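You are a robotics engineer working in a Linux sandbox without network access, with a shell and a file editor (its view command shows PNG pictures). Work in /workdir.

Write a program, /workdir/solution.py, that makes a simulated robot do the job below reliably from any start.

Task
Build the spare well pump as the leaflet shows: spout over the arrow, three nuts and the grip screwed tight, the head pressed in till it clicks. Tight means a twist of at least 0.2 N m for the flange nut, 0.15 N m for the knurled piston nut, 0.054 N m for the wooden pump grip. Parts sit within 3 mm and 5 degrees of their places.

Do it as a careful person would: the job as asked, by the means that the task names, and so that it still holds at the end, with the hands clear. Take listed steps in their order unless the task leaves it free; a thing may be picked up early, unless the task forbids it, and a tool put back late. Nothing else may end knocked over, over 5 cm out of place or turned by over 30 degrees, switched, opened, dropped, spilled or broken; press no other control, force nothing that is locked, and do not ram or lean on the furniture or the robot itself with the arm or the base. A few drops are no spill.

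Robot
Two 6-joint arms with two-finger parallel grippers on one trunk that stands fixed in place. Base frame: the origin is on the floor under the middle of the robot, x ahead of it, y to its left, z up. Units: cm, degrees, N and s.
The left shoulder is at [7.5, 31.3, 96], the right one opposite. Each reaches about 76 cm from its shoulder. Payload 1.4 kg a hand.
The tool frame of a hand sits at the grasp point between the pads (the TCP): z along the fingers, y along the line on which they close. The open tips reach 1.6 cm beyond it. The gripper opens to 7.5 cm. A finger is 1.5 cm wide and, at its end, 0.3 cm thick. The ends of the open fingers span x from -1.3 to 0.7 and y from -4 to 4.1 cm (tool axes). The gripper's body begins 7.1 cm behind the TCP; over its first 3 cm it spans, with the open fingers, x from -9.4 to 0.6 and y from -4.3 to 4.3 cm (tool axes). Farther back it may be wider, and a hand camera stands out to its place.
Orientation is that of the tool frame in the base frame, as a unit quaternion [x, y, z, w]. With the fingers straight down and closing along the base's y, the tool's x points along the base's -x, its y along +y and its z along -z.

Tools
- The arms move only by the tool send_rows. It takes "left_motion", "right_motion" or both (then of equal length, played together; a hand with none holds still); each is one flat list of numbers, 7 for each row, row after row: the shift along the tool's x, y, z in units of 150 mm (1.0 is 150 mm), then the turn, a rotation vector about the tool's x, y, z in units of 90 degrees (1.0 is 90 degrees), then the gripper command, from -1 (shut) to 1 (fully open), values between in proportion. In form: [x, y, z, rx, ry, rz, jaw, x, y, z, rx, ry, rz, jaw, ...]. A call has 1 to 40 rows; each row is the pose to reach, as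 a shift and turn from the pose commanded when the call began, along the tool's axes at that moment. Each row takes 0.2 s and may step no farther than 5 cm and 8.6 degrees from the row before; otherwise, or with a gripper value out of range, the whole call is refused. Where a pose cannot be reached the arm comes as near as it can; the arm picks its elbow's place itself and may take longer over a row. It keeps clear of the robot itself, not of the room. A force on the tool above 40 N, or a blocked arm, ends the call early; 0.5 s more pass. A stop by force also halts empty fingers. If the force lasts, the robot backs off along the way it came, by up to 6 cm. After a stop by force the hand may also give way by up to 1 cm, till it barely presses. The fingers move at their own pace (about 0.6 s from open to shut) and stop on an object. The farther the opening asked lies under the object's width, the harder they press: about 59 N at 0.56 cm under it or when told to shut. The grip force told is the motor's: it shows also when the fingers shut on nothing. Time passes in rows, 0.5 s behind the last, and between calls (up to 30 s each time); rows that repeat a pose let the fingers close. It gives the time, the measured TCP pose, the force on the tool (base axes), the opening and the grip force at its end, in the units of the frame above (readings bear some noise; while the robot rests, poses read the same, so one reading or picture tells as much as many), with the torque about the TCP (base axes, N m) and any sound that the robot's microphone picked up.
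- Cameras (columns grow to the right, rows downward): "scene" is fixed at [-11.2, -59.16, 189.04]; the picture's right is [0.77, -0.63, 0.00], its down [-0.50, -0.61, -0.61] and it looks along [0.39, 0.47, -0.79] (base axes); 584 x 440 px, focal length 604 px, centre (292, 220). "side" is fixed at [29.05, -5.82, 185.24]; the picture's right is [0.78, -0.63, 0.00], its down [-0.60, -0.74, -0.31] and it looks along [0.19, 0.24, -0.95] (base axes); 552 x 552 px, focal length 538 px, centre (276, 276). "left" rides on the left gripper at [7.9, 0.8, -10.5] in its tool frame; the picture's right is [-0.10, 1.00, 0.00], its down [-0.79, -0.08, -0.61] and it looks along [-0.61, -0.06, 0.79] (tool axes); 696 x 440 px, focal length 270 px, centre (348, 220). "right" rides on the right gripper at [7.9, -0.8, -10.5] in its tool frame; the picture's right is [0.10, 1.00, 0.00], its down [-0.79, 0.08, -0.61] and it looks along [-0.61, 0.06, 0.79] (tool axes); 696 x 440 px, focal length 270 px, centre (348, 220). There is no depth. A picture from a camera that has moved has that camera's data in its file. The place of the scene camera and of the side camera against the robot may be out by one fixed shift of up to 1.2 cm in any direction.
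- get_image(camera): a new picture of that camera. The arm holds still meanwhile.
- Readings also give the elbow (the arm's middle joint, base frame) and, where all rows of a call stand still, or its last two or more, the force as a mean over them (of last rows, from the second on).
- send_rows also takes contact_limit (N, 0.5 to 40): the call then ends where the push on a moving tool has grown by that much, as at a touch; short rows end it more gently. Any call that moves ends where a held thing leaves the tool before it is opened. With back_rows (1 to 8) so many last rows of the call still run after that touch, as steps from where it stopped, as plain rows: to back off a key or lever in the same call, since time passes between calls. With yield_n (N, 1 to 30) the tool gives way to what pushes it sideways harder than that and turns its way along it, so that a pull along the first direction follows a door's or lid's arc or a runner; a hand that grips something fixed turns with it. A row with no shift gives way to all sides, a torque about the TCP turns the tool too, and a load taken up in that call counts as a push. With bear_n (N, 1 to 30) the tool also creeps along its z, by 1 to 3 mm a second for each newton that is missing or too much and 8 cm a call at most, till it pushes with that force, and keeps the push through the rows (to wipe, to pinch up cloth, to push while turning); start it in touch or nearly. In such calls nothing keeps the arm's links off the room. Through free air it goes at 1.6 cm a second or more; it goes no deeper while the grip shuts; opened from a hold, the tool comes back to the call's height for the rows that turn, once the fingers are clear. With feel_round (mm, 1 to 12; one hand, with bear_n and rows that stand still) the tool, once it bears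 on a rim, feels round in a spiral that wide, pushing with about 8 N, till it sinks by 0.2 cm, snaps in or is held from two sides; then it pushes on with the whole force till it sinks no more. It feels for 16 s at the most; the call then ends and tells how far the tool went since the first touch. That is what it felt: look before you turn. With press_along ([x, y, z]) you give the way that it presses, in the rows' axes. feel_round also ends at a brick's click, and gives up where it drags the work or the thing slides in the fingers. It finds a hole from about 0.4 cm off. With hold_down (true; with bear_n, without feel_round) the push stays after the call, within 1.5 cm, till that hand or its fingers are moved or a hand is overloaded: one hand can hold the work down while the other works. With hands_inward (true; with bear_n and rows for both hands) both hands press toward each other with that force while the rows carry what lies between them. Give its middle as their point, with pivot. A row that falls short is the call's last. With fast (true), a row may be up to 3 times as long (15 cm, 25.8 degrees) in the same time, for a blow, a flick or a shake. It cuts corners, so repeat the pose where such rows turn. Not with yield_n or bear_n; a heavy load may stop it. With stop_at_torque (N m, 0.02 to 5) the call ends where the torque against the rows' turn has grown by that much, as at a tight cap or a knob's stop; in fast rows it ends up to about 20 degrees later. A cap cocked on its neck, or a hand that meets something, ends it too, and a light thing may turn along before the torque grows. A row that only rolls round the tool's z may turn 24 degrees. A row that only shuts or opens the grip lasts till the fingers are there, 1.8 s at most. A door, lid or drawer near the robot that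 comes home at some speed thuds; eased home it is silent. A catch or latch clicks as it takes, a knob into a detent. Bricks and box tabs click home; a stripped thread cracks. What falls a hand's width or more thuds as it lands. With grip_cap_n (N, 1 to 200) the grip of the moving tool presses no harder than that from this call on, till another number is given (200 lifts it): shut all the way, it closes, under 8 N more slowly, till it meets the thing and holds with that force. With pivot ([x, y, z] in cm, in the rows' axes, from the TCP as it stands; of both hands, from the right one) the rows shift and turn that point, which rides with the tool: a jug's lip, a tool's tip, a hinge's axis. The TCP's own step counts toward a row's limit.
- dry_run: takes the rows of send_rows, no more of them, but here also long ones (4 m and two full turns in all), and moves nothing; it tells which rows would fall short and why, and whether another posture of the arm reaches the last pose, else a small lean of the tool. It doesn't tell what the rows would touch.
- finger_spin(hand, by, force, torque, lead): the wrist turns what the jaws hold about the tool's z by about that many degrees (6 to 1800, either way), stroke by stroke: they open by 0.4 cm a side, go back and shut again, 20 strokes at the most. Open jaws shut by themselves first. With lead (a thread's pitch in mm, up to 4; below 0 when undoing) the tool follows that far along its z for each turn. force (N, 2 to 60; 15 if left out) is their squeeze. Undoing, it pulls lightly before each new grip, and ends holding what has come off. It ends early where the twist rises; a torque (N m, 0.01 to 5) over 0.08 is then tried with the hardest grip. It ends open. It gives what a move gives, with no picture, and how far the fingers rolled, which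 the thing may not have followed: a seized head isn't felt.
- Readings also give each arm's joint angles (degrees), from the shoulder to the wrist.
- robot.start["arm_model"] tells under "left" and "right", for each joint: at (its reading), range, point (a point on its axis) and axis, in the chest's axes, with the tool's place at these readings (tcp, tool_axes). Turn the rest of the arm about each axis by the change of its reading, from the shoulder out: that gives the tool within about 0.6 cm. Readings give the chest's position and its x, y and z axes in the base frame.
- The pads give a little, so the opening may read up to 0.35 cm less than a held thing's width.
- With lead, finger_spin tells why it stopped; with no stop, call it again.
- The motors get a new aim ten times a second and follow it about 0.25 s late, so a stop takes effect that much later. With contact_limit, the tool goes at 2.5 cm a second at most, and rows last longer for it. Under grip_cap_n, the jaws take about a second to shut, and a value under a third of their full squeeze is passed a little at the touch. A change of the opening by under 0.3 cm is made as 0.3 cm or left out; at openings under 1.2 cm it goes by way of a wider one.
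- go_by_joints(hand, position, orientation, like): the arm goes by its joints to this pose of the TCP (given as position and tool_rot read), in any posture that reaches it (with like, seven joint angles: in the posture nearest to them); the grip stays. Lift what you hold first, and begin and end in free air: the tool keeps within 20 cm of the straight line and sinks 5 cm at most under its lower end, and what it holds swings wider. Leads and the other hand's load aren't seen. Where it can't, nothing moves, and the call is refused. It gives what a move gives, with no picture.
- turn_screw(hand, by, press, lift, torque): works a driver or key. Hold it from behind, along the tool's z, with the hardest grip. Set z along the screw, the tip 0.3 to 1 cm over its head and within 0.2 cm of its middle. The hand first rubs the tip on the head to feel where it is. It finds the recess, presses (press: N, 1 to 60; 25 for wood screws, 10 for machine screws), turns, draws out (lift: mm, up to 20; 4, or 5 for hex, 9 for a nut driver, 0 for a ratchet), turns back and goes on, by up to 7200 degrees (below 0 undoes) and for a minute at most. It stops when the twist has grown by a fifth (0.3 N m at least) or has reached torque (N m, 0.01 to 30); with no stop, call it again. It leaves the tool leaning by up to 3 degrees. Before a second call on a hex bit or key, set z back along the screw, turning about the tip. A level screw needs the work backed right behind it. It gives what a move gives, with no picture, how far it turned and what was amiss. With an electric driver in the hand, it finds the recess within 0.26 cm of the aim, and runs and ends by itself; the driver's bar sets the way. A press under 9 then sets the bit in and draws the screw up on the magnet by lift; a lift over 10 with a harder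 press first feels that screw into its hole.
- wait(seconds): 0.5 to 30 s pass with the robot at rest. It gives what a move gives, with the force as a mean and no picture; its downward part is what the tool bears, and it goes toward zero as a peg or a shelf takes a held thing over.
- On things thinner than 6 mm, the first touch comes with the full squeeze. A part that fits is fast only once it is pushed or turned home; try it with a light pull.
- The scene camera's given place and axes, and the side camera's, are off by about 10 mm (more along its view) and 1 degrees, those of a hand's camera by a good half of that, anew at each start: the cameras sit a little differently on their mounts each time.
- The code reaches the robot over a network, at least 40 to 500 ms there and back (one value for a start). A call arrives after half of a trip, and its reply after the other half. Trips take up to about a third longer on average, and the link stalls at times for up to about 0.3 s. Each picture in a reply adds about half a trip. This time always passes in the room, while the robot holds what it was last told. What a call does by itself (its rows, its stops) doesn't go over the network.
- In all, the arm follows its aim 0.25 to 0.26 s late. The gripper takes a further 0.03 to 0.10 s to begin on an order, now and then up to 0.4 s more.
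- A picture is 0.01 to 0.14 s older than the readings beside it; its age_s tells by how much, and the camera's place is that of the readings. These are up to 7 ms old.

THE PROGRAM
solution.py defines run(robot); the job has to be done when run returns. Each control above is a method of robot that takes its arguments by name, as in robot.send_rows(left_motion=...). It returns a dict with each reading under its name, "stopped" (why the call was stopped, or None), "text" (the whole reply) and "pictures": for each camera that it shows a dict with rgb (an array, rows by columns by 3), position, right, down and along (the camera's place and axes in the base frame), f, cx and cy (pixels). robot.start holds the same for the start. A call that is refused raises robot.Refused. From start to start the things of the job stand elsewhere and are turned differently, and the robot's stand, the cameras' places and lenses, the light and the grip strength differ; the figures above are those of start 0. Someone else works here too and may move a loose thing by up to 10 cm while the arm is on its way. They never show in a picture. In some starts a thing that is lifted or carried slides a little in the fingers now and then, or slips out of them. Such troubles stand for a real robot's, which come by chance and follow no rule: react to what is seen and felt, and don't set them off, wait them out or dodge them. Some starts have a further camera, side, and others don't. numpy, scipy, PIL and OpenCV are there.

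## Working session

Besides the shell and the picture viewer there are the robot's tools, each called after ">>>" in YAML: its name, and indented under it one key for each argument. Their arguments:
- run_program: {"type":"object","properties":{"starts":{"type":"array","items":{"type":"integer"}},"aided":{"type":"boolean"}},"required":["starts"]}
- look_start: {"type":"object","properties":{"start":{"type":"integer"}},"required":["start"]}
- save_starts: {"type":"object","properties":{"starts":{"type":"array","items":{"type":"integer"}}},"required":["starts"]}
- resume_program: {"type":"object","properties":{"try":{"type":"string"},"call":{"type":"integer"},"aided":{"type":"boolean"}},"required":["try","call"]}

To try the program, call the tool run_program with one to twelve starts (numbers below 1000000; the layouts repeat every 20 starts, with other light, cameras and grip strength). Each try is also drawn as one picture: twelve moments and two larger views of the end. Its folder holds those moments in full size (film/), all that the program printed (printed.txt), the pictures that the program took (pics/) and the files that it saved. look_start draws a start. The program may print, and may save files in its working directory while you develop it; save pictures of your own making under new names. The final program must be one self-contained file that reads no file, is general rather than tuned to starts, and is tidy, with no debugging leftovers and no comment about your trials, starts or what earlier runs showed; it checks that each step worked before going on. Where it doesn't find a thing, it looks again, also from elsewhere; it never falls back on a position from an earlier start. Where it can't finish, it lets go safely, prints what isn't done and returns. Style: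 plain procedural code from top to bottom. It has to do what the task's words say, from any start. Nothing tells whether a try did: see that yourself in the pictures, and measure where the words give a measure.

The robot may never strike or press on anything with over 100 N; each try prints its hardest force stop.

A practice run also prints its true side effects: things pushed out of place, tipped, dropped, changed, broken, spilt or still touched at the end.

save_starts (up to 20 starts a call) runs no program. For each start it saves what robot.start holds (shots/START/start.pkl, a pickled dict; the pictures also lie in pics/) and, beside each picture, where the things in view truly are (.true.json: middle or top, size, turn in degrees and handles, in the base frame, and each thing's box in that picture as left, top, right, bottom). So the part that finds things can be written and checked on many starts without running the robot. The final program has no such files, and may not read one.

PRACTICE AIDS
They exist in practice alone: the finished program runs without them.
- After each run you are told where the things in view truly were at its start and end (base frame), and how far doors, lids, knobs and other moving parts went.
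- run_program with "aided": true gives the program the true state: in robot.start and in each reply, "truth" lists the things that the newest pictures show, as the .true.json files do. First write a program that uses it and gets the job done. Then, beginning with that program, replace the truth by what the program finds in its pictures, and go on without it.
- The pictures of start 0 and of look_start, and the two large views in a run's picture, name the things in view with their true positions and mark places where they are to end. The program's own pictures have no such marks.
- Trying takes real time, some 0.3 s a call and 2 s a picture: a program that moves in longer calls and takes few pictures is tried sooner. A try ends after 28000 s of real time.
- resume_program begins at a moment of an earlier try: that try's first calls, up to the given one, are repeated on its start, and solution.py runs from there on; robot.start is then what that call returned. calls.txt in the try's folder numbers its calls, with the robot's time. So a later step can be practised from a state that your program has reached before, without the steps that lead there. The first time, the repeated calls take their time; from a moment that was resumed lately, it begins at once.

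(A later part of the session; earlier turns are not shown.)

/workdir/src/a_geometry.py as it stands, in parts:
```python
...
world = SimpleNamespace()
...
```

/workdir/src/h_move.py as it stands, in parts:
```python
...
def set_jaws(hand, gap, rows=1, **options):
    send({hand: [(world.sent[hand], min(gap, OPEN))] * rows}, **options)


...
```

```bash
cd /workdir && cat src/f_find.py src/g_plan.py
```

```text
# ---------------------------------------------------------------- finding things by their colours

# Against the board's colour, in logarithms: mean and spread of red/green, blue/green and green; correlation; weight.
PALETTE = ((WOOD, 0.00, 0.00, -0.05, 0.029, 0.038, 0.30, -0.26, 4.0),
           (TABLE, 0.12, -0.06, -0.49, 0.038, 0.054, 0.30, -0.48, 3.0),
           (DARK, -0.02, 0.08, -1.30, 0.053, 0.096, 0.45, -0.63, 0.14),
           (DARK, -0.12, 0.23, -1.00, 0.037, 0.039, 0.48, -0.29, 0.85),
           (BLUE, -0.24, 0.46, -0.92, 0.106, 0.114, 0.45, -0.85, 0.12),
           (BLUE, -0.54, 0.68, -0.85, 0.160, 0.090, 0.45, -0.85, 0.84),
           (BRASS, 0.22, -0.88, -0.79, 0.084, 0.431, 0.40, -0.77, 0.49),
           (BRASS, 0.13, -0.70, -0.49, 0.049, 0.182, 0.40, -0.57, 0.35),
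           (BRASS, -0.02, -0.27, 0.09, 0.071, 0.277, 0.30, -0.69, 0.12),
           (LEATHER, 0.31, -0.17, -1.12, 0.101, 0.109, 0.42, -0.61, 1.0),
           (HANDLE, 0.26, -0.23, -0.73, 0.060, 0.111, 0.35, -0.71, 1.0))
# For each part: its main colour, a point deep inside that colour, and the radius of its base.
MARKS = {'foot': (DARK, (0, 0, 1.4), 6.0), 'gasket': (DARK, (0, 3.8, 0.15), 4.0), 'barrel': (BLUE, (0, 0, 4), 3.0),
         'poppet': (BRASS, (0, 0, 1.7), 0.9), 'nut1': (DARK, (0, 0, 0.8), 0.8), 'nut2': (DARK, (0, 0, 0.8), 0.8),
         'piston': (BRASS, (0, 0, 0.7), 2.05), 'seal': (LEATHER, (0, 0, 0.7), 2.15), 'knurl': (BRASS, (0, 0, 1.3), 1.2),
         'head': (BLUE, (0, 0, 0.8), 2.1), 'grip': (HANDLE, (0, 0, 2.77), 1.0)}


def grid(xs, ys, z):
    return level(np.stack(np.meshgrid(xs, ys, indexing='ij'), -1).reshape(-1, 2), z)


def paint(view):
    """Gives each pixel its chances of being of each colour, with the board's wood as the reference."""
    if 'board' in world.frames:
        points, band = apply(where('board'), grid(np.arange(-14, 15), np.arange(-40, 41), 0)), (40, 90)
    else:
        points, band = grid(np.arange(32, 70), np.arange(-30, 45), BOARD_TOP), (60, 90)
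    points = points[in_picture(view, points)]
    points = points[~hidden(view.T[:3, 3], points, view.hands + obstacles())]
    logs = np.log(view.rgb + 0.02)
    logs = np.stack([logs[..., 0] - logs[..., 1], logs[..., 2] - logs[..., 1], logs[..., 1]], -1)
    if len(points) > 40:
        wood = logs[sample(logs, project(view, points)[0])]
        low, high = np.percentile(wood[:, 2], band)
        wood = np.median(wood[(wood[:, 2] >= low) & (wood[:, 2] <= high)], 0)
        if view.hand not in world.wood or norm((wood - world.wood[view.hand])[:2]) < 0.08:
            world.wood[view.hand] = wood
    logs -= world.wood.get(view.hand, np.float32((0.15, -0.3, -0.3)))
    view.colours = np.zeros(logs.shape[:2] + (8,), np.float32)
    view.colours[..., STEEL] = 0.02
    for colour, *mean, red, blue, green, link, weight in PALETTE:
        r, b, g = np.moveaxis((logs - np.float32(mean)) / np.float32((red, blue, green)), -1, 0)
        away = ((r * r - 2 * link * r * b + b * b) / (1 - link ** 2) + g * g).clip(max=60)
        view.colours[..., colour] += np.exp(-0.5 * away) * (weight / (15.75 * red * blue * green * (1 - link ** 2) ** 0.5))
    view.colours /= view.colours.sum(-1, keepdims=True)


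def uncovered(view, bodies):
    """A picture that is 0 where the bodies are and 1 elsewhere."""
    free = np.ones(view.rgb.shape[:2], np.uint8)
    for body, T in bodies:
        for solid in body.solids:
            pixels, depth = project(view, apply(T, solid.corners))
            if depth.max() > 2 and solid.colour not in (WOOD, STEEL):
                cv2.fillConvexPoly(free, cv2.convexHull(np.rint(pixels).astype(np.int32)), 0)
    free = cv2.erode(free, np.ones((3, 3)))
    free[[0, -1]] = free[:, [0, -1]] = 0
    return free.astype(np.float32)


def find_board(view):
    xs, ys = np.arange(15.0, 95), np.arange(-70.0, 85)
    pixels = sample(view.rgb, project(view, grid(xs, ys, BOARD_TOP))[0])
    plan = ((2 * view.colours[..., WOOD] - 1) * uncovered(view, view.hands))[pixels].reshape(len(xs), len(ys))
    best = (300, None)
    for angle in range(-24, 25, 4):
        cells = apply(turn(Z, -angle), grid(np.arange(-25, 26), np.arange(-46, 47), 0))
        pattern = ((np.abs(cells[:, 0]) < 16) & (np.abs(cells[:, 1]) < 42)).reshape(51, 93).astype(np.float32)
        _, score, _, (j, i) = cv2.minMaxLoc(cv2.matchTemplate(plan, pattern, cv2.TM_CCORR))
        if score > best[0]:
            best = (score, shift(xs[i + 25], ys[j + 46], BOARD_TOP) @ turn(Z, angle))
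    if best[1] is not None:
        set_frame('board', None, best[1], (3, 3, 0.01, 0.02, 0.02, 3))
    return best[1] is not None


def inside_board(points):
    """How far points lie inside the board's edge, seen from above."""
    local = apply(inverse(where('board')), points)
    return np.minimum(16 - np.abs(local[..., 0]), 42 - np.abs(local[..., 1]))


def ground(points):
    return np.where(inside_board(points) > 0, BOARD_TOP, TABLE_TOP) if 'board' in world.frames else BOARD_TOP


def rests(name):
    """The ways a part may lie on a level top: the turn of each, and the height of its origin over the top."""
    headings = {'foot': 24, 'gasket': 24, 'barrel': 24, 'grip': 12}.get(name, 1)
    ways = [(turn(Z, 360 * i / headings), 0.8 if name == 'gasket' else 0.0) for i in range(headings)]
    if name == 'knurl':
        ways += [(turn(Z, heading) @ turn(Y, 90), 1.2) for heading in range(0, 180, 20)]
    if name == 'piston':
        ways += [(turn(Z, heading) @ turn(Y, 96), 2.05) for heading in range(0, 360, 15)]
    if name == 'seal':
        ways += [(turn(Z, heading) @ turn(Y, 28), 1.0) for heading in range(0, 360, 90)]
    return ways


def match(body, T, moves, masked_views, slack):
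    """For each move of a shape, how well its colours begin at its outline, give or take some slack."""
    total, count = np.zeros(len(moves)), np.full(len(moves), 4.0)
    for view, mask in masked_views:
        index, outline = facing_edges(view, body, T)
        index = index[outline & (body.colour[index] != STEEL)]
        edge, eye = trace(view, body, T, index[::len(index) // 70 + 1]), view.T[:3, 3]
        outward = unit(edge.rows[:, :3]) * (slack + 1.6 * edge.depth / view.f)[:, None]
        outer = ~hidden(eye, eye + 2 * (edge.points + outward - eye), [(body, T)])
        inside, outside = (sample(mask, project(view, (edge.points + side * outward)[outer] + moves[:, None])[0])
                           for side in (-1, 1))
        seen, colours = mask[inside] * mask[outside], (edge.colour[outer],)
        total += ((view.colours[inside + colours] - view.colours[outside + colours]) * seen).sum(1)
        count += seen.sum(1)
    return total / count


def find_lens(hand, views):
    """Finds roughly how a camera sits on its mount, from where its own fingers show."""
    axes = LENS[hand][:3, :3]
    moves = np.vstack([grid(*[np.arange(-1.8, 1.8, 0.12)] * 2, depth) for depth in np.arange(-2.4, 2.5, 0.4)])
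    scores = -0.01 * ((moves / (0.5, 0.5, 0.8)) ** 2).sum(1)
    for view in views:
        for side, finger in FINGERS.items():
            scores += match(finger, view.tool @ shift(y=side * view.gap[hand] / 2), moves @ (view.tool[:3, :3] @ axes).T,
                            [(view, uncovered(view, []))], 0.03)
    rows = (where(hand)[:3, :3] @ axes).T @ point_rows(hand, where(hand)[:3, 3], hand + ' lens')
    learn(rows, moves[scores.argmax()], (0.07, 0.07, 0.3))


def scan(name, views, masks):
    """Likely poses of a part on the board or the table, as (score, pose), by the match of its outline."""
    colour, core, base = MARKS[name]
    spacing, body = 0.8 if base >= 3 else 0.35, SHAPES[name]
    spots = apply(where('board'), grid(np.arange(-22, 24, spacing), np.arange(-60, 60, spacing), 0))
    spots = spots[inside_board(spots) > (-2 if base >= 3 else -20)]
    found, heights = [], {}
    for way, lift in rests(name):
        heights.setdefault(round(lift + apply(way, core)[2], 1), []).append(way @ shift(*-np.array(core)))
    for height, ways in heights.items():
        spots[:, 2] = ground(spots) + height
        pixels = [sample(view.rgb, project(view, spots)[0]) for view in views]
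        seen = np.array([mask[p] for mask, p in zip(masks, pixels)])
        votes = sum(view.colours[p + (colour,)] * s for view, p, s in zip(views, pixels, seen)) / (seen.sum(0) + 0.3)
        left = np.nonzero(votes > 0.4)[0]
        for _ in range(20):
            if not len(left):
                break
            near = norm(spots[left] - spots[left[votes[left].argmax()]]) < 3 + base
            group, left = left[near], left[~near]
            middle = spots[group].mean(0)
            order = np.argsort([norm(view.T[:3, 3] - middle) / (s[group].mean() + 0.01) for view, s in zip(views, seen)])
            best = [(views[i], masks[i]) for i in order[:3]]
            for way in ways if len(group) * spacing ** 2 > 0.15 * base ** 2 else ():
                scores = match(body, shift(*middle) @ way, spots[group] - middle, best, 0.5 * spacing - 0.1)
                found.append((scores.max(), shift(*spots[group[scores.argmax()]]) @ way, best))
    found.sort(key=lambda entry: -entry[0])
    moves, finer = spacing * grid(np.linspace(-1, 1, 7), np.linspace(-1, 1, 7), 0), []
    for _, T, best in found[:8]:
        for angle in (-6, -3, 0, 3, 6) if base >= 3 else (0,):
            turned = turn(Z, angle, apply(T, core)) @ T
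            scores = match(body, turned, moves, best, 0.08)
            finer.append((scores.max(), shift(*moves[scores.argmax()]) @ turned))
    return finer


def lay(name, T):
    """Enters a part that was found lying at about this pose."""
    core = apply(T, MARKS[name][1])
    set_frame(name, None, T, np.zeros(6))
    edgy = abs(inside_board(core)) < MARKS[name][2] and name not in ('foot', 'gasket', 'barrel')
    tilt = (12 if name == 'seal' else 3) if edgy else 0.2 if T[2, 2] > 0.99 else 3
    loosen(name, (0.4, 0.4, 0.5 if edgy else 0.3 if name == 'gasket' else 0.03, tilt, tilt, 6), shift(*core))


def search(names, views):
    """Finds those of the named parts that the views show, the clearest one first."""
    for name in names:
        world.frames.pop(name, None)
    parts = [(SHAPES[name], where(name)) for name in world.frames if name in SHAPES]
    masks = [uncovered(view, parts + view.hands) for view in views]
    entries = sorted(((score, name, T) for name in names for score, T in scan(name, views, masks)), key=lambda e: -e[0])
    taken = []
    for score, name, T in entries:
        core = apply(T, MARKS[name][1])
        if score > 0.35 and name not in world.frames and (not taken or distance(core[None], taken)[0] > 0.5):
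            lay(name, T)
            taken.append((SHAPES[name], T))
            world.scores[name] = score



# ---------------------------------------------------------------- keeping clear

LEAFLET = shape([loft(level(rectangle(16.5, 45, -23, 23), -1.2), level(rectangle(31, 45, -23, 23), 27), WOOD)], 50.0)
# Balls that cover the gripper's body, its wrist and its camera: x, y, z and radius.
BALLS = np.array([(x, y, -8.2, 2.2) for x in (-7.4, -4.3, -1.2) for y in (-2.3, 2.3)]
                 + [(-4.4, 0, -12, 3.2), (-4.4, 0, -16.6, 3.6), (-8.5, 0, -16.6, 4.2), (0.5, 0, -11, 1.0),
                    (3, 0, -11, 0.8), (5.5, 0, -11, 0.8), (8.5, 0.8, -11.2, 1.6)])


def hand_balls(hand, poses, gap):
    """Middles and radii of balls that cover a hand and its forearm, for many poses."""
    points = [apply(shift(y=side * gap / 2), FINGERS[side].at[::3]) for side in (1, -1)]
    points += [[(x, side * (gap / 2 + 2.8), z) for x in (-9.3, -6, -2.5, 0.9) for z in (-6, -9)] for side in (1, -1)]
    points = np.vstack(points + [BALLS[:, :3] * (1, SIDE[hand], 1)])
    radii = np.r_[np.zeros(len(points) - len(BALLS)), BALLS[:, 3], np.full(5, 4.5)]
    middles = points @ poses[:, :3, :3].transpose(0, 2, 1) + poses[:, None, :3, 3]
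    return np.concatenate([middles, forearm(hand, poses)], 1), radii


def carried(hand):
    return [name for name in PARTS if name in world.frames and world.frames[name].parent == hand]


def obstacles(skip=()):
    bodies = [(SHAPES[name], where(name)) for name in PARTS if name in world.frames and name not in skip]
    return bodies + ([(LEAFLET, where('board'))] if 'board' in world.frames else [])


def clearance(hand, poses, gap, bodies, load=(), other=None):
    """For each pose, how far a hand and its load are from the top, the bodies, the other hand and the end of reach."""
    poses = np.array(poses)
    readings = poses @ (inverse(where(hand)) @ shift(*world.errors[hand][18:]) @ world.read[hand])
    readings[:, :3, 3] -= world.errors[hand][18:]
    result = joints(hand, readings)[1] / 2 - 1
    reached = result > -1
    if reached.any():
        poses = poses[reached]
        middles, radii = hand_balls(hand, poses, gap)
        if len(load):
            middles = np.concatenate([middles, load @ poses[:, :3, :3].transpose(0, 2, 1) + poses[:, None, :3, 3]], 1)
            radii = np.r_[radii, np.zeros(len(load))]
        points = middles.reshape(-1, 3)
        free = np.minimum(distance(points, bodies, 8.5), points[:, 2] - ground(points) + 0.3)
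        if other is not None:
            free = np.minimum(free, distance_to_hand(points, OTHER[hand], other))
        result[reached] = np.minimum(result[reached], (free.reshape(len(poses), -1) - radii).min(1))
    return result


def distance_to_hand(points, hand, T):
    middles, radii = hand_balls(hand, T[None], world.gap[hand])
    result = distance(points, hand_bodies(T, world.gap[hand]), 8.5)
    for middle, radius in zip(middles[0][radii > 0], radii[radii > 0]):
        result = np.minimum(result, norm(points - middle) - radius)
    return result


def load_points(hand):
    points = [apply(world.frames[name].T, SHAPES[name].at[::5]) for name in carried(hand)]
    return np.vstack(points) if points else ()


def natural(hand, T, back, up, share):
    """A pose drawn back and up from T, and turned by some share toward the arm's own direction."""
    out = unit((T[:3, 3] - shoulder(hand)) * (1, 1, 0))
    point = T[:3, 3] - back * out + up * Z
    pitch = between(T[:3, 2], -Z)
    easy = aim(point, bearing(out), pitch if carried(hand) else max(pitch, 45))
    T = shift(*point - T[:3, 3]) @ T
    return T @ pose(share * step_of(inverse(T) @ easy))


def find_way(hand, goal, gap):
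    """Poses by which a hand gets to a goal without touching anything, or None."""
    start, bodies, load, other = where(hand), obstacles(carried(hand)), load_points(hand), where(OTHER[hand])
    ends = clearance(hand, [start, goal], gap, bodies, load, other) - 0.25
    chance, ways = np.random.default_rng(1), [[start, goal]]
    for i in range(300):
        size = 3 + i / 12
        vias = [natural(hand, T, *chance.uniform((-0.2, 0, -0.5), 1).clip(min=(-1, 0, 0)) * (size, size, 1))
                for T in (start, goal)]
        ways.append([start] + (vias, vias[:1], vias[1:], vias)[i % 4] + [goal])
    for way in ways:
        poses = [start] + [T for a, b in zip(way, way[1:]) for T in glide(a, b, 1.5, 6.0)]
        gone = np.r_[0, np.cumsum(norm(np.diff([T[:3, 3] for T in poses], axis=0)))]
        need = np.minimum(2.0, np.minimum(ends[0] + 0.15 * gone, ends[1] + 0.15 * (gone[-1] - gone)))
        if (clearance(hand, poses[::4], gap, bodies, load, other) >= need[::4]).all():
            if (clearance(hand, poses, gap, bodies, load, other) >= need).all():
                return way[1:]
    return None
```

```bash
cd /workdir && cat src/h_move.py src/i_handle.py
```

```text
# ---------------------------------------------------------------- moving and looking

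TRIM_LIMIT = np.array([1.5, 1.5, 1.5, 4, 4, 4])


def note(reply):
    world.reply = reply
    for hand in HANDS:
        note_pose(hand, read_pose(reply, hand))
        world.gap[hand] = reply[hand + '_finger_gap']


def send(legs, **options):
    """Plays rows of (commanded pose, opening) for one hand or both, and tells whether all of them ran."""
    motion = {}
    for hand, rows in legs.items():
        back = inverse(world.sent[hand])
        motion[hand + '_motion'] = [float(value) for T, gap in rows
                                    for value in (*step_of(back @ T) / (15, 15, 15, 90, 90, 90), 2 * gap / OPEN - 1)]
    reply = world.robot.send_rows(**motion, **options)
    note(reply)
    done = not reply['stopped'] and 'out of reach' not in reply['text']
    for hand, rows in legs.items():
        world.sent[hand], world.jaw[hand] = rows[-1]
        if not done or 'bear_n' in options:
            world.sent[hand], world.trim[hand] = world.read[hand], np.eye(4)
    return done


def command(hand, T):
    return reading_for(hand, T) @ world.trim[hand]


def go(hand, T, gap=None, step=2.0, **options):
    """Moves a hand straight to a pose."""
    gap = world.jaw[hand] if gap is None else gap
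    rows = [(P, gap) for P in glide(world.sent[hand], command(hand, T), step, 8.2)]
    return all(send({hand: rows[i:i + 40]}, **options) for i in range(0, len(rows), 40))


def miss(hand, T):
    """How far a hand is from a pose, with 8 degrees counted as a centimetre."""
    step = step_of(inverse(where(hand)) @ T)
    return max(norm(step[:3]), norm(step[3:]) / 8)


def settle(hand, T, marks, tolerance, upward=0.4):
    """Moves through free air until the marks, given in the tool's axes, truly are where the pose T puts them."""
    for _ in range(8):
        go(hand, T)
        misses = apply(T, marks) - apply(where(hand), marks)
        if norm(misses * (1, 1, upward)).max() < tolerance:
            break
        step = step_of(inverse(where(hand)) @ T)
        trim = step_of(world.trim[hand]) + step * (0.9 if norm(step[:3]) > 0.3 else 0.4)
        world.trim[hand] = pose(trim.clip(-TRIM_LIMIT, TRIM_LIMIT))


def set_jaws(hand, gap, rows=1, **options):
    send({hand: [(world.sent[hand], min(gap, OPEN))] * rows}, **options)


def travel(hand, goal, gap=None):
    """Takes a hand through free air to a pose."""
    way = find_way(hand, goal, world.gap[hand] if gap is None else max(gap, world.gap[hand]))
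    if way is None:
        raise Trouble(f'the {hand} hand finds no free way')
    if not carried(hand):
        world.trim[hand] = np.eye(4)
    for T in way:
        if not go(hand, T, gap, 4.0):
            raise Trouble(f'the {hand} hand was stopped on its way')


def park(hand):
    T = aim((27, 38 * SIDE[hand], 101), -10 * SIDE[hand], 20)
    if miss(hand, T) > 3:
        travel(hand, T)


def picture(hand):
    view = new_view(hand, world.robot.get_image(camera=hand)['pictures'][hand])
    paint(view)
    return view


def look(hand):
    view = picture(hand)
    view.report = digest(view)
    return view


def watch(hand, point, partner):
    """Sets a hand's camera on a point, looking across the line of sight of the partner hand at the given pose."""
    poses = [aim(point, heading, pitch) @ shift(-1.5, 0, -far)
             for heading in range(-120, 121, 10) for pitch in (35, 50, 65, 80) for far in (7, 11, 15, 20)]
    free = clearance(hand, poses, OPEN, obstacles(), other=partner)
    bodies = hand_bodies(partner, world.gap[OTHER[hand]]) + obstacles(carried(OTHER[hand]))
    sight = unit((point - apply(partner, LENS[OTHER[hand]][:3, 3])) * (1, 1, 0))
    best = (-9, None)
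    for T, room in zip(poses, free):
        if room > 2:
            eye = apply(T, LENS[hand][:3, 3])
            way = unit(point - eye)
            marks = point - 1.2 * way + np.outer((-0.5, 0, 0.5), np.cross(way, Z)) + 0.3 * Z
            score = (1 - abs(way @ sight) - 0.5 * abs(way[2] + 0.4) - hidden(eye, marks, bodies).mean()
                     - 0.03 * norm(point - eye) + 0.1 * min(room, 5) - 0.002 * miss(hand, T))
            best = max(best, (score, T), key=lambda entry: entry[0])
    if best[1] is None:
        raise Trouble(f'the {hand} hand finds no place to watch from')
    if miss(hand, best[1]) > 2:
        travel(hand, best[1], OPEN)


# ---------------------------------------------------------------- the survey

LOOKOUTS = (((30, 10, 106), 0, 18, 0.0), ((34, 15, 100), 35, 10, OPEN), ((38, 28, 100), 0, 15, 0.0),
            ((36, 22, 101), -65, 18, OPEN))


def face_arrow(views):
    """Turns the foot's model round if its white arrow shows on the other side."""
    scores = []
    for T in (where('foot'), where('foot') @ turn(Z, 180)):
        arrow, plate = (apply(T, level([(3.8, -y), (3.8, y), (4.3, -y / 2), (4.3, y / 2)], 1.45)) for y in (0.4, 4))
        score = 0
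        for view in views:
            seen = in_picture(view, arrow) & ~hidden(view.T[:3, 3], arrow, view.hands + [(SHAPES['foot'], T)])
            light, dark = (view.tone[sample(view.tone, project(view, points)[0])].min(1) for points in (arrow, plate))
            score += (light[seen] - np.median(dark) - 0.12).sum()
        scores.append(score)
    if scores[1] > scores[0]:
        lay('foot', where('foot') @ turn(Z, 180))


def look_round():
    views = []
    for hand in sorted(HANDS, key=lambda h: -where(h)[1, 3] * SIDE[h]):
        park(hand)
    for hand, s in SIDE.items():
        for (x, y, z), heading, pitch, gap in LOOKOUTS:
            travel(hand, aim((x, y * s, z), heading * s, pitch), gap)
            views.append(picture(hand))
        park(hand)
    return views


def survey(views):
    if not any(find_board(view) for view in views):
        raise Trouble('the board is not to be seen')
    for hand in HANDS:
        find_lens(hand, [view for view in views if view.hand == hand])
    digest_again(views)
    for view in views:
        paint(view)
    search(('foot', 'barrel', 'gasket', 'head', 'grip'), views)
    face_arrow(views)
    digest_again(views)
    search(('piston', 'poppet', 'knurl', 'seal', 'nut1', 'nut2'), views)
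    return digest_again(views)


def begin(robot):
    world.robot, world.reply = robot, robot.start
    start_filter(robot.start)
    world.sent, world.jaw = dict(world.read), dict.fromkeys(HANDS, OPEN)
    world.trim = {hand: np.eye(4) for hand in HANDS}


# ---------------------------------------------------------------- taking and placing

# For each part: the height on it where the pads take it, its width there, how far out on the pads, and the squeeze.
HOLDS = {'gasket': (0.15, 6.16, 1.2, 12), 'poppet': (2.8, 1.26, 1.15, 25), 'barrel': (10.6, 5.56, 0.0, 200),
         'nut1': (1.1, 2.62, 1.0, 25), 'nut2': (1.1, 2.62, 1.0, 25), 'piston': (14.2, 0.78, 0.3, 200),
         'seal': (0.9, 4.24, 1.15, 12), 'knurl': (1.8, 2.4, 0.7, 30), 'head': (1.2, 5.76, 0.8, 200),
         'grip': (2.77, 2.16, 0.2, 200)}


def pads(name):
    return np.array([0.15, 0, HOLDS[name][2]])


def opening(name):
    return min(HOLDS[name][1] + 1.8, OPEN)


def hold_on(name, heading, pitch):
    """The tool's pose in a part's own frame when it holds that part."""
    return aim((0, 0, HOLDS[name][0]), heading, pitch) @ shift(*-pads(name))


def heading_of(T):
    return wrap(bearing(T[:3, 1]) - 90)


def upright(hold, point, heading):
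    """The tool's pose when a part, held as given, stands upright on a point."""
    return shift(*point) @ turn(Z, heading - heading_of(hold)) @ hold


def choose_hold(name, hands, pitches, rate):
    """The hand and the hold that suit best, both where a part lies and by rate(hand, holds) for what comes after."""
    T, bodies = where(name), obstacles([name])
    headings = (90, -90) if name in ('gasket', 'grip') else range(0, 360, 10)
    holds = [hold_on(name, heading, pitch) for pitch in pitches for heading in headings]
    wish = np.repeat(0.04 * np.abs(np.array(pitches) - pitches[0]) / 5, len(headings))
    best = (0, None, None)
    for hand in hands:
        poses = [T @ hold for hold in holds]
        free = np.min([clearance(hand, [move(P) for P in poses], opening(name), bodies) + extra for move, extra in
                       ((lambda P: P, 0.3), (lambda P: P @ shift(z=-4), -0.3), (lambda P: shift(z=3) @ P, -0.3))], 0)
        good = np.nonzero(free > 0.45)[0]
        if len(good):
            reach = np.array([min(joints(hand, poses[i])[1], 30) for i in good])
            scores = np.minimum(free[good], 1.2) + reach / 60 - wish[good]
            scores = scores + np.minimum(rate(hand, [holds[i] for i in good]), 2) * 2
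            best = max(best, (scores.max(), hand, holds[good[scores.argmax()]]), key=lambda entry: entry[0])
    return best[1:]


def take_hold(hand, name):
    """Shuts the jaws on a part, which then rides with the hand, centred between the pads."""
    _, width, _, squeeze = HOLDS[name]
    if name == 'gasket':
        set_jaws(hand, width - 0.6, 3)
        SHAPES[name] = gasket_shape(world.gap[hand] / width)
    else:
        set_jaws(hand, 0.0, 3, grip_cap_n=squeeze)
    if abs(world.gap[hand] + 0.2 - width) > 0.6 or world.reply[hand + '_grip_force'] < 1:
        return False
    loosen(name, (0.06, 0.4, 0.06, 3, 1, 3), where(hand) @ shift(*pads(name)))
    attach(name, hand)
    for _ in range(2):
        across = where(hand)[:3, 1]
        points = apply(where(name), [(0, 0, HOLDS[name][0] + along) for along in (-0.6, 0.6)])
        learn([across @ point_rows(name, point, hand) for point in points], (where(hand)[:3, 3] - points) @ across,
              (0.05, 0.05))
    return True


def let_go(hand, name, parent=None):
    attach(name, parent)
    set_jaws(hand, opening(name), 2, grip_cap_n=200)
    SHAPES['gasket'] = gasket_shape(1.0)
    loosen(name, (0.1, 0.1, 0.1, 1, 1, 1))


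def slacken(hand, name, amount=1.0):
    """Allows that a part has slid or swung between the pads."""
    loosen(name, np.array((0.15, 0.02, 0.15, 0.4, 4, 0.4)) * amount, where(hand) @ shift(*pads(name)))


def pick(hand, name, hold):
    travel(hand, where(name) @ hold @ shift(z=-4), opening(name))
    look(hand)
    go(hand, where(name) @ hold @ shift(z=-1.5))
    look(hand)
    settle(hand, where(name) @ hold, [pads(name)], 0.13, 1.0)
    if not take_hold(hand, name):
        raise Trouble(f'the {name} is not between the fingers')
    go(hand, shift(z=3) @ where(hand))
    slacken(hand, name)
    look(hand)


# ---------------------------------------------------------------- fitting parts together

# For each part: what it goes on, where on that it enters, and how much farther down it slides.
SEATS = {'gasket': ('foot', (0, 0, STUD_TOP), 2.9), 'poppet': ('foot', (0, 0, FLANGE_TOP), 1.54),
         'barrel': ('foot', (0, 0, STUD_TOP), 2.6), 'nut1': ('foot', (0, -STUD_Y, STUD_TOP), 1.86),
         'nut2': ('foot', (0, STUD_Y, STUD_TOP), 1.86), 'piston': ('barrel', (0, 0, BARREL_HEIGHT), 11.05),
         'seal': ('piston', (0, 0, ROD_TOP), 3.0), 'knurl': ('piston', (0, 0, ROD_TOP), 3.0),
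         'head': ('piston', (0, 0, ROD_TOP), 6.2), 'grip': ('piston', (0, 0, ROD_TOP), 1.3)}


def entry(name):
    base, point, _ = SEATS[name]
    return apply(where(base), point)


def over_seat(name, hold, heading, height):
    """The tool's pose when a part, held as given, is at some height over its entry, the fingers toward heading."""
    T = upright(hold, entry(name) + height * Z, heading)
    if name in ('gasket', 'barrel', 'grip'):
        period = 360 if name == 'barrel' else 180
        skew = bearing(where('foot')[:3, 0]) - bearing((T @ inverse(hold))[:3, 0])
        T = turn(Z, (skew + period / 2) % period - period / 2, entry(name)) @ T
    return T


def held_at(name, heading, height):
    return over_seat(name, inverse(world.frames[name].T), heading, height)


def holes(name):
    """The points of a held part that have to meet their counterparts, in the tool's axes."""
    ys = (STUD_Y, -STUD_Y) if name in ('gasket', 'barrel') else (0,)
    return apply(world.frames[name].T, [(0, y, 0) for y in ys])


def look_both(hand):
    look(OTHER[hand])
    return look(hand)


def enter(hand, name, heading, tolerance, depth=0.7):
    """Lines a held part up over its seat with both cameras and lets it in by the first few millimetres."""
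    for _ in range(5):
        for _ in range(5):
            settle(hand, held_at(name, heading, 0.35), holes(name), 0.8 * tolerance)
            look_both(hand)
            misses = apply(held_at(name, heading, 0.35), holes(name)) - apply(where(hand), holes(name))
            if norm(misses * (1, 1, 0.3)).max() < tolerance:
                break
        go(hand, held_at(name, heading, -depth), step=0.15)
        slacken(hand, name)
        look_both(hand)
        if (apply(where(hand), holes(name))[:, 2] < entry(name)[2] - 0.3).all():
            return
        go(hand, shift(z=0.8) @ where(hand), step=0.3)
        slacken(hand, name)
        look_both(hand)
    raise Trouble(f'the {name} does not go in')


def fetch(name, hands, pitches, headings):
    """Takes a part and brings it over its seat, with the other hand's camera on it; gives hand and heading."""
    bodies = obstacles([name, SEATS[name][0]] if SEATS[name][0] == 'piston' else [name])

    def rates(hand, holds):
        return np.array([np.min([clearance(hand, [over_seat(name, hold, heading * SIDE[hand], height) for hold in holds],
                                           opening(name), bodies) + extra for height, extra in ((2, 0), (-0.7, 0.8))], 0)
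                         - 0.02 * i for i, heading in enumerate(headings)])

    hand, hold = choose_hold(name, hands, pitches, lambda hand, holds: rates(hand, holds).max(0))
    if hand is None:
        raise Trouble(f'the {name} is out of reach')
    heading = headings[rates(hand, [hold]).argmax()] * SIDE[hand]
    pick(hand, name, hold)
    travel(hand, held_at(name, heading, 2))
    watch(OTHER[hand], entry(name), where(hand))
    slacken(hand, name)
    look_both(hand)
    return hand, heading


def withdraw(hand):
    world.trim[hand] = np.eye(4)
    go(hand, where(hand) @ shift(z=-4))


def put_in(name, pitches, headings, tolerance):
    hand, heading = fetch(name, HANDS, pitches, headings)
    enter(hand, name, heading, tolerance)
    go(hand, held_at(name, heading, -SEATS[name][2]), step=0.4)
    let_go(hand, name, 'foot')
    withdraw(hand)
    loosen(name, (0.1, 0.1, 0.3, 1, 1, 1))
    look_both(hand)


def arc(hand, hold, point, first, last, gap, sink=0.0):
    """Rows that take a hand round an upright axis, from one heading to another."""
    shares = np.linspace(0, 1, int(abs(last - first) / 8.2) + 2)[1:]
    return [(command(hand, upright(hold, point - share * sink * Z, first + share * (last - first))), gap)
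            for share in shares]
```

```bash
cd /workdir && cat dev/hook.py dev/x1.py mk.sh lg.sh; ls runs start0 start0/pics shots 2>/dev/null | head -80
```

```text
# ================= dev hooks
import pickle, os, time, json
np.set_printoptions(precision=2, suppress=True, linewidth=200)
DEV = SimpleNamespace(calls=0, log=None, truth=None, n=0, save=True, t0=time.time())
TN={'pump foot':'foot','rubber gasket':'gasket','brass poppet':'poppet','pump barrel':'barrel','pump piston':'piston','leather seal':'seal','flange nut':'nut','knurled piston nut':'knurl','pump head':'head','wooden pump grip':'grip','pump board':'board'}
def L(*a):
    if DEV.log is None: DEV.log = open('log.txt', 'w')
    print(*a, file=DEV.log, flush=True)
def P(*a):
    print(*a); L(*a)
def extra(r):
    return [l for l in r['text'].split('\n') if l.strip() and not l.startswith(('t:', 'left_', 'right_', 'chest', 'left joints allow', 'right joints allow'))]
def hp(T):
    return f'({T[0,3]:.2f} {T[1,3]:.2f} {T[2,3]:.2f} h{heading_of(T):.1f} p{between(T[:3,2],-Z):.1f} r{np.degrees(np.arcsin(T[2,1])):.1f})'
class Rob:
    def __init__(s, r): s.r = r; s.start = r.start
    def __getattr__(s, n):
        f = getattr(s.r, n)
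        def g(**k):
            DEV.calls += 1
            r = f(**k); DEV.last = r
            if 'truth' in r and r['truth']: DEV.truth = r['truth']
            if n == 'get_image': DEV.pic = r['pictures'][k['camera']]
            return r
        return g
_send = send
def send(legs, **o):
    d = _send(legs, **o); r = world.reply
    for h, rows in legs.items():
        e = world.read[h] @ inverse(rows[-1][0])
        L(f"#{DEV.calls} t{r['t']:.0f} {h[0]} n{len(rows)} {hp(where(h))} lag{world.read[h][:3,3]-rows[-1][0][:3,3]} {step_of(e)[3:].round(1)} F{r[h+'_force']} T{r[h+'_wrist_torque']} g{r[h+'_finger_gap']}/{r[h+'_grip_force']}", o or '', r['stopped'] or '', extra(r) or '')
    return d
def draw(view, k=2):
    im = cv2.resize((view.rgb[:,:,::-1]**0.8*255).astype(np.uint8), None, fx=k, fy=k, interpolation=cv2.INTER_CUBIC)
    bodies = scene_bodies({})
    for (body,T),(idx,o) in zip(bodies, visible_edges(view,bodies,bodies)):
        if body is CARRIAGE or not len(idx): continue
        for u in trace(view,body,T,idx).pixels: cv2.circle(im,tuple(((u+0.5)*k-0.5).round().astype(int)),1,(0,255,0),-1)
    return im[::-1,::-1].copy()
def rep(r): return ' '.join(f'{n[:4]}:{v.size:.0f}/{v.met*100:.0f}'+(f'/t{v.tint*100:.0f}!' if poor(v) else '') for n,v in r.items() if v.size>60 or n in HANDS)
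def pp(T): return f'({T[0,3]:.2f} {T[1,3]:.2f} {T[2,3]:.2f} tilt{between(T[:3,2],Z):.1f}@{bearing(T[:3,2]):.0f} yaw{bearing(T[:3,0]):.1f})'
_look = look
def look(hand):
    before = where(hand); bh = {n: where(n) for h in HANDS for n in carried(h)}
    v = _look(hand)
    L(f'#{DEV.calls} look {hand[0]} dT{step_of(inverse(before)@where(hand))}', rep(v.report), '|', *[f'{n} d{where(n)[:3,3]-T[:3,3]} off{where(n)[:3,3]-entry(n)} tilt{between(where(n)[:3,2],Z):.1f}' for n,T in bh.items()])
    if DEV.save: cv2.imwrite(f'o{DEV.calls:04d}.jpg', draw(v))
    return v
def truth(*names):
    for t in DEV.truth or ():
        if TN.get(t['name']) in names or not names: P('   truth', {k: v for k, v in t.items() if k not in ('box', 'size')})
def checkpoint(tag):
    d = dict(vars(world)); d.pop('robot'); d['calls'] = DEV.calls
    pickle.dump(d, open(f'ck_{tag}.pkl', 'wb')); P(f"== {tag} call {DEV.calls} t {world.reply['t']:.0f} real {time.time()-DEV.t0:.0f}")
def restore(robot, path):
    d = pickle.load(open('/workdir/runs/' + path, 'rb')); DEV.calls = d.pop('calls'); vars(world).update(d); world.robot = Rob(robot)
def snap(cam):
    world.robot.get_image(camera=cam)
_picture = picture
def picture(hand):
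    d = dict(vars(world)); d.pop('robot'); d['reply'] = {k: v for k, v in d['reply'].items() if k != 'pictures'}
    d.pop('views', None)
    state = pickle.dumps(d)
    v = _picture(hand)
    if DEV.save:
        pic = dict(DEV.pic); pic['rgb'] = cv2.imencode('.png', np.asarray(pic['rgb']), [cv2.IMWRITE_PNG_COMPRESSION, 1])[1]
        pickle.dump((hand, state, pic), open(f's{DEV.calls:04d}.pkl', 'wb'))
    return v
def rel(n, b='foot'): P(n, 'on', b, pp(inverse(where(b)) @ where(n)))
def run(robot):
    begin(Rob(robot))
    survey(look_round())
    checkpoint('survey')
    put_in('gasket', (35, 25, 45), (-90,), 0.07); rel('gasket'); checkpoint('gasket')
    world.covered.add('gasket')
    put_in('poppet', (40, 30, 50), (-50, -70, -30), 0.08); rel('poppet'); checkpoint('poppet')
    put_in('barrel', (45, 55, 35, 65), (-50,), 0.07); rel('barrel'); checkpoint('barrel')
    world.covered.add('poppet')
    if where('nut1')[1,3] < where('nut2')[1,3]:
        a,b=where('nut1'),where('nut2'); lay('nut1',b); lay('nut2',a)
    name='nut1'
    hand, heading = fetch(name, ['left'], (50,45,40), (-55,))
    for _ in range(3):
        settle(hand, held_at(name, heading, 0.3), holes(name), 0.04); look_both(hand)
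    checkpoint('nutover')
#!/bin/bash
cd /workdir; cat src/[a-z]*.py dev/hook.py dev/$1.py > solution.py; python -m py_compile solution.py
#!/bin/bash
# lg.sh [pattern] [run]
d=$(ls -d /workdir/runs/${2}* | tail -1); grep -E "${1:-.}" $d/log.txt | sed -e 's/ F\[.*\] g/ g/' -e 's/  */ /g' | cut -c1-${W:-260}
runs:
002_start1
003_start1
004_start1
005_start1
006_start1
007_start1
007_start12
007_start7
008_start0
009_start20
009_start22
009_start23
009_start26
009_start27
009_start29
009_start30
009_start33
009_start34
009_start35
009_start37
009_start39
010_start1
011_start1
012_start1
013_start1
014_start1
015_start1
015_start3
016_start1
017_start1
018_start1

shots:
0
1
10
11
12
13
14
15
16
17
18
19
2
3
4
5
6
7
8
9

start0:
pics

start0/pics:
000_left.json
000_left.png
000_right.json
000_right.png
000_scene.json
000_scene.png
000_side.json
000_side.png
```

```bash
cd /workdir && ls runs/018_start1 | head; cat runs/018_start1/printed.txt | tail -20; ./lg.sh . 018 | tail -20; cat dev/x2.py; cat shots/1/pics/*scene*.true.json | head -c 3000
```

```text
calls.txt
film
film.png
log.txt
pics
printed.txt
solution.py
#22 t42 l n3 (38.01 30.96 75.15 h89.6 p35.0 r0.0) lag[ 0. 0. -0.01] [-0. -0. 0.] g5.56/2.2 stopped in row 1 (left hand): the held thing left the tool; the commanded pose is now the measured one ['stopped in row 1 (left hand): the held thing left the tool; the 
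#24 t44 l n3 (38.01 30.96 75.13 h89.6 p35.0 r0.0) lag[ 0. 0. -0.02] [-0. -0. 0.] g5.23/4.0 
#26 t46 l n3 (38.00 30.97 75.13 h89.5 p35.2 r0.1) lag[ 0. 0.01 -0.01] [ 0.2 0. -0.1] g4.88/7.6 
def run(robot):
    restore(robot,'017_start1/ck_survey.pkl'); note(robot.start); world.sent=dict(world.read); world.jaw['left']=5.56
    snap('left')
    for g in (5.56,5.2,4.8): set_jaws('left',g,3); snap('left')
{"time_s": 0.0, "things": [{"name": "pump foot", "centre": [53.6, 2.0, 76.4], "size": [20.0, 13.8, 6.4], "yaw": -90.0, "tilt": 0, "foot_top_z": [73.2, 79.6], "box": [274, 209, 392, 321]}, {"name": "rubber gasket", "centre": [37.0, 31.0, 74.1], "size": [15.8, 6.0, 0.3], "yaw": -90.0, "tilt": 0, "foot_top_z": [74.0, 74.3], "box": [330, 110, 378, 154]}, {"name": "brass poppet", "centre": [46.6, 19.7, 74.8], "size": [3.1, 3.1, 3.3], "yaw": -60.0, "tilt": 0, "foot_top_z": [73.2, 76.5], "box": [354, 175, 369, 191]}, {"name": "pump barrel", "centre": [50.4, 31.0, 79.4], "size": [15.8, 11.3, 12.5], "yaw": -90.0, "tilt": 0, "foot_top_z": [73.2, 85.7], "box": [388, 117, 444, 194]}, {"name": "pump piston", "centre": [43.6, -35.5, 81.4], "size": [4.1, 4.1, 16.5], "yaw": 82.0, "tilt": 0, "foot_top_z": [73.2, 89.7], "box": [119, 350, 161, 402]}, {"name": "leather seal", "centre": [61.3, -24.3, 73.9], "size": [4.3, 4.3, 1.4], "yaw": -168.0, "tilt": 0, "foot_top_z": [73.2, 74.6], "box": [263, 389, 291, 418]}, {"name": "flange nut", "centre": [43.6, 12.4, 74.0], "size": [2.7, 2.7, 1.6], "yaw": -70.0, "tilt": 0, "foot_top_z": [73.2, 74.8], "box": [320, 193, 334, 207]}, {"name": "flange nut", "centre": [36.2, 2.9, 74.0], "size": [2.7, 2.7, 1.6], "yaw": 74.0, "tilt": 0, "foot_top_z": [73.2, 74.8], "box": [261, 204, 275, 218]}, {"name": "knurled piston nut", "centre": [41.3, -11.0, 74.5], "size":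 [2.5, 2.5, 2.6], "yaw": 5.0, "tilt": 0, "foot_top_z": [73.2, 75.8], "box": [231, 265, 246, 283]}, {"name": "pump head", "centre": [51.0, -32.0, 74.6], "size": [5.8, 5.8, 2.8], "yaw": -90.0, "tilt": 0, "foot_top_z": [73.2, 76.0], "box": [176, 381, 214, 419]}, {"name": "wooden pump grip", "centre": [38.0, -30.0, 75.1], "size": [9.0, 2.2, 3.9], "yaw": -90.0, "tilt": 0, "foot_top_z": [73.2, 77.0], "box": [124, 314, 170, 361]}, {"name": "pump board", "centre": [47.0, 2.0, 73.2], "size": [84.0, 32.0, 2.5], "yaw": -90.0, "tilt": 0, "foot_top_z": [72.0, 74.5], "box": [77, 91, 490, 440]}]}
```

View /workdir/start0/pics/000_scene.png

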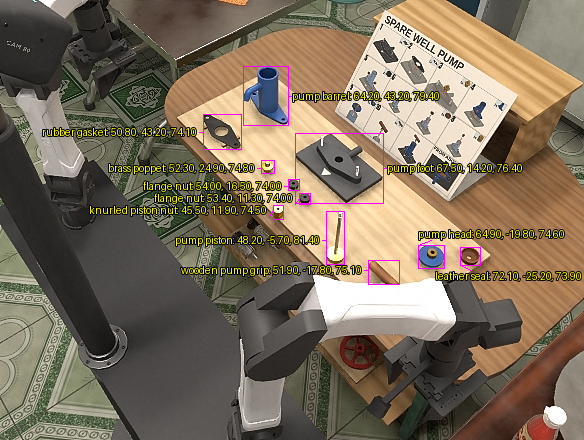

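```bash
cd /workdir && python - <<'E'
import re
p='src/i_handle.py'; s=open(p).read()
s=s.replace("set_jaws(hand, width - 0.6, 3)","set_jaws(hand, width - 0.8, 3)")
s=s.replace("""    if abs(world.gap[hand] + 0.2 - width) > 0.6 or world.reply[hand + '_grip_force'] < 1:
        return False
""","""        if abs(world.gap[hand] + 0.2 - width) > 0.5:
            return False
""")
open(p,'w').write(s)
E
./mk.sh x1
```

```text
(no output)
```

>>> run_program:
  starts: [1]

```text
start 1: the program crashed; ended at 143 s after 134 calls; force stops 0; side effects: none; picture: runs/019_start1/film.png
truly, at the start (base frame, cm): pump foot middle [53.6, 2.0, 76.4], turned -90.0 degrees; rubber gasket middle [37.0, 31.0, 74.1], turned -90.0 degrees; brass poppet middle [46.6, 19.7, 74.8], turned -60.0 degrees; pump barrel middle [50.4, 31.0, 79.4], turned -90.0 degrees; pump piston middle [43.6, -35.5, 81.4], turned 82.0 degrees; leather seal middle [61.3, -24.3, 73.9], turned -168.0 degrees; flange nut middle [43.6, 12.4, 74.0], turned -70.0 degrees; flange nut middle [36.2, 2.9, 74.0], turned 74.0 degrees; knurled piston nut middle [41.3, -11.0, 74.5], turned 5.0 degrees; pump head middle [51.0, -32.0, 74.6], turned -90.0 degrees; wooden pump grip middle [38.0, -30.0, 75.1], turned -90.0 degrees; pump board middle [47.0, 2.0, 73.2], turned -90.0 degrees
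truly, at the end (base frame, cm): pump foot middle [53.6, 2.0, 76.4], turned -90.0 degrees; rubber gasket middle [53.0, 1.9, 76.9], turned 90.0 degrees; brass poppet middle [53.1, 2.1, 76.8], turned -112.0 degrees; pump barrel middle [50.3, 2.0, 83.3], turned -90.0 degrees; pump piston middle [43.6, -35.5, 81.4], turned 82.0 degrees; leather seal middle [61.3, -24.3, 73.9], turned -168.0 degrees; flange nut middle [43.6, 12.4, 74.0], turned -70.0 degrees; flange nut middle [36.2, 2.9, 74.0], turned 74.0 degrees; knurled piston nut middle [41.3, -11.0, 74.5], turned 5.0 degrees; pump head middle [51.0, -32.0, 74.6], turned -90.0 degrees; wooden pump grip middle [38.0, -30.0, 75.1], turned -90.0 degrees; pump board middle [47.0, 2.0, 73.2], turned -90.0 degrees; pump leaflet middle [73.8, 4.5, 85.3], turned -89.0 degrees
== survey call 20 t 26 real 35
gasket on foot (0.17 0.13 3.81 tilt1.1@-165 yaw-1.2)
== gasket call 51 t 64 real 105
poppet on foot (-0.03 -0.04 1.94 tilt0.5@13 yaw131.3)
== poppet call 85 t 98 real 162
barrel on foot (0.07 0.05 3.85 tilt0.7@14 yaw-0.1)
== barrel call 132 t 139 real 242
Traceback (most recent call last):
  File "solution.py", line 1351, in run
    hand, heading = fetch(name, ['left'], (50,45,40), (-55,))
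                    ~~~~~^^^^^^^^^^^^^^^^^^^^^^^^^^^^^^^^^^^^
  File "solution.py", line 1240, in fetch
    pick(hand, name, hold)
    ~~~~^^^^^^^^^^^^^^^^^^
  File "solution.py", line 1155, in pick
    travel(hand, where(name) @ hold @ shift(z=-4), opening(name))
    ~~~~~~^^^^^^^^^^^^^^^^^^^^^^^^^^^^^^^^^^^^^^^^^^^^^^^^^^^^^^^
  File "solution.py", line 973, in travel
    raise Trouble(f'the {hand} hand was stopped on its way')
<run_path>.Trouble: the left hand was stopped on its way
```

```bash
cd /workdir && W=500 ./lg.sh . | tail -12; tail -3 runs/019_start1/calls.txt | cut -c1-400
```

```text
#125 t134 l n8 (54.26 2.06 89.35 h-69.6 p44.3 r-0.3) lag[-0.62 0.54 -0.84] [1.8 1.7 0.7] g5.55/56.6 
#126 look r dT[ 0.01 0. -0.01 -0.02 0. 0. ] boar:207/100 foot:1029/78 barr:819/87 nut1:269/97 righ:296/100 | barrel d[ 0.05 -0.01 -0.02] off[-0.13 -0.05 -0.82] tilt0.2
#127 look l dT[ 0.03 -0. -0.01 0.05 0.04 -0.03] boar:286/99 head:157/91 foot:229/93 barr:1030/83 pist:182/95 knur:195/100 left:160/95 | barrel d[-0.03 -0.01 0. ] off[-0.16 -0.05 -0.82] tilt0.1
#128 t137 l n5 (54.21 2.07 87.68 h-69.6 p44.4 r-0.3) lag[-0.67 0.55 -0.63] [1.6 1.4 0.6] g5.55/56.6 
#129 t138 l n2 (54.71 1.67 88.27 h-70.0 p45.6 r0.2) lag[-0.15 0.15 -0.06] [0.5 0.5 0.1] g7.35/0.1 {'grip_cap_n': 200} 
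#130 t139 l n3 (53.79 4.27 91.10 h-69.9 p45.6 r0.4) lag[ 0.05 -0.06 0.01] [ 0.2 -0.1 0.1] g7.35/0.0 
#131 look r dT[ 0. -0. -0. -0.01 0. -0. ] boar:207/100 foot:1051/76 barr:838/88 nut1:269/98 righ:296/100 |
#132 look l dT[-0.1 -0.05 0.04 0.03 -0.14 0.09] boar:334/100 foot:227/86 barr:1014/84 pist:173/84 knur:157/98 left:264/95 |
barrel on foot (0.07 0.05 3.85 tilt0.7@14 yaw-0.1)
== barrel call 132 t 139 real 242
#133 t141 l n1 (52.67 4.60 93.87 h-69.9 p45.8 r0.4) lag[-0.02 -0.14 -0.14] [-0. 0. 0.1] g4.45/0.1 
#134 t143 l n13 (42.95 9.69 82.95 h3.1 p49.5 r0.5) lag[ 3.35 -2.05 3.85] [ -0.6 2.4 -25.9] g4.45/0.1 ['left hand out of reach, approached as far as the arm can: row 10 (row 10: the arm would meet the other arm; short by 0.6 cm and 3.0 degrees)']
132 139.6 s get_image
133 140.8 s send_rows
134 143.4 s send_rows
```

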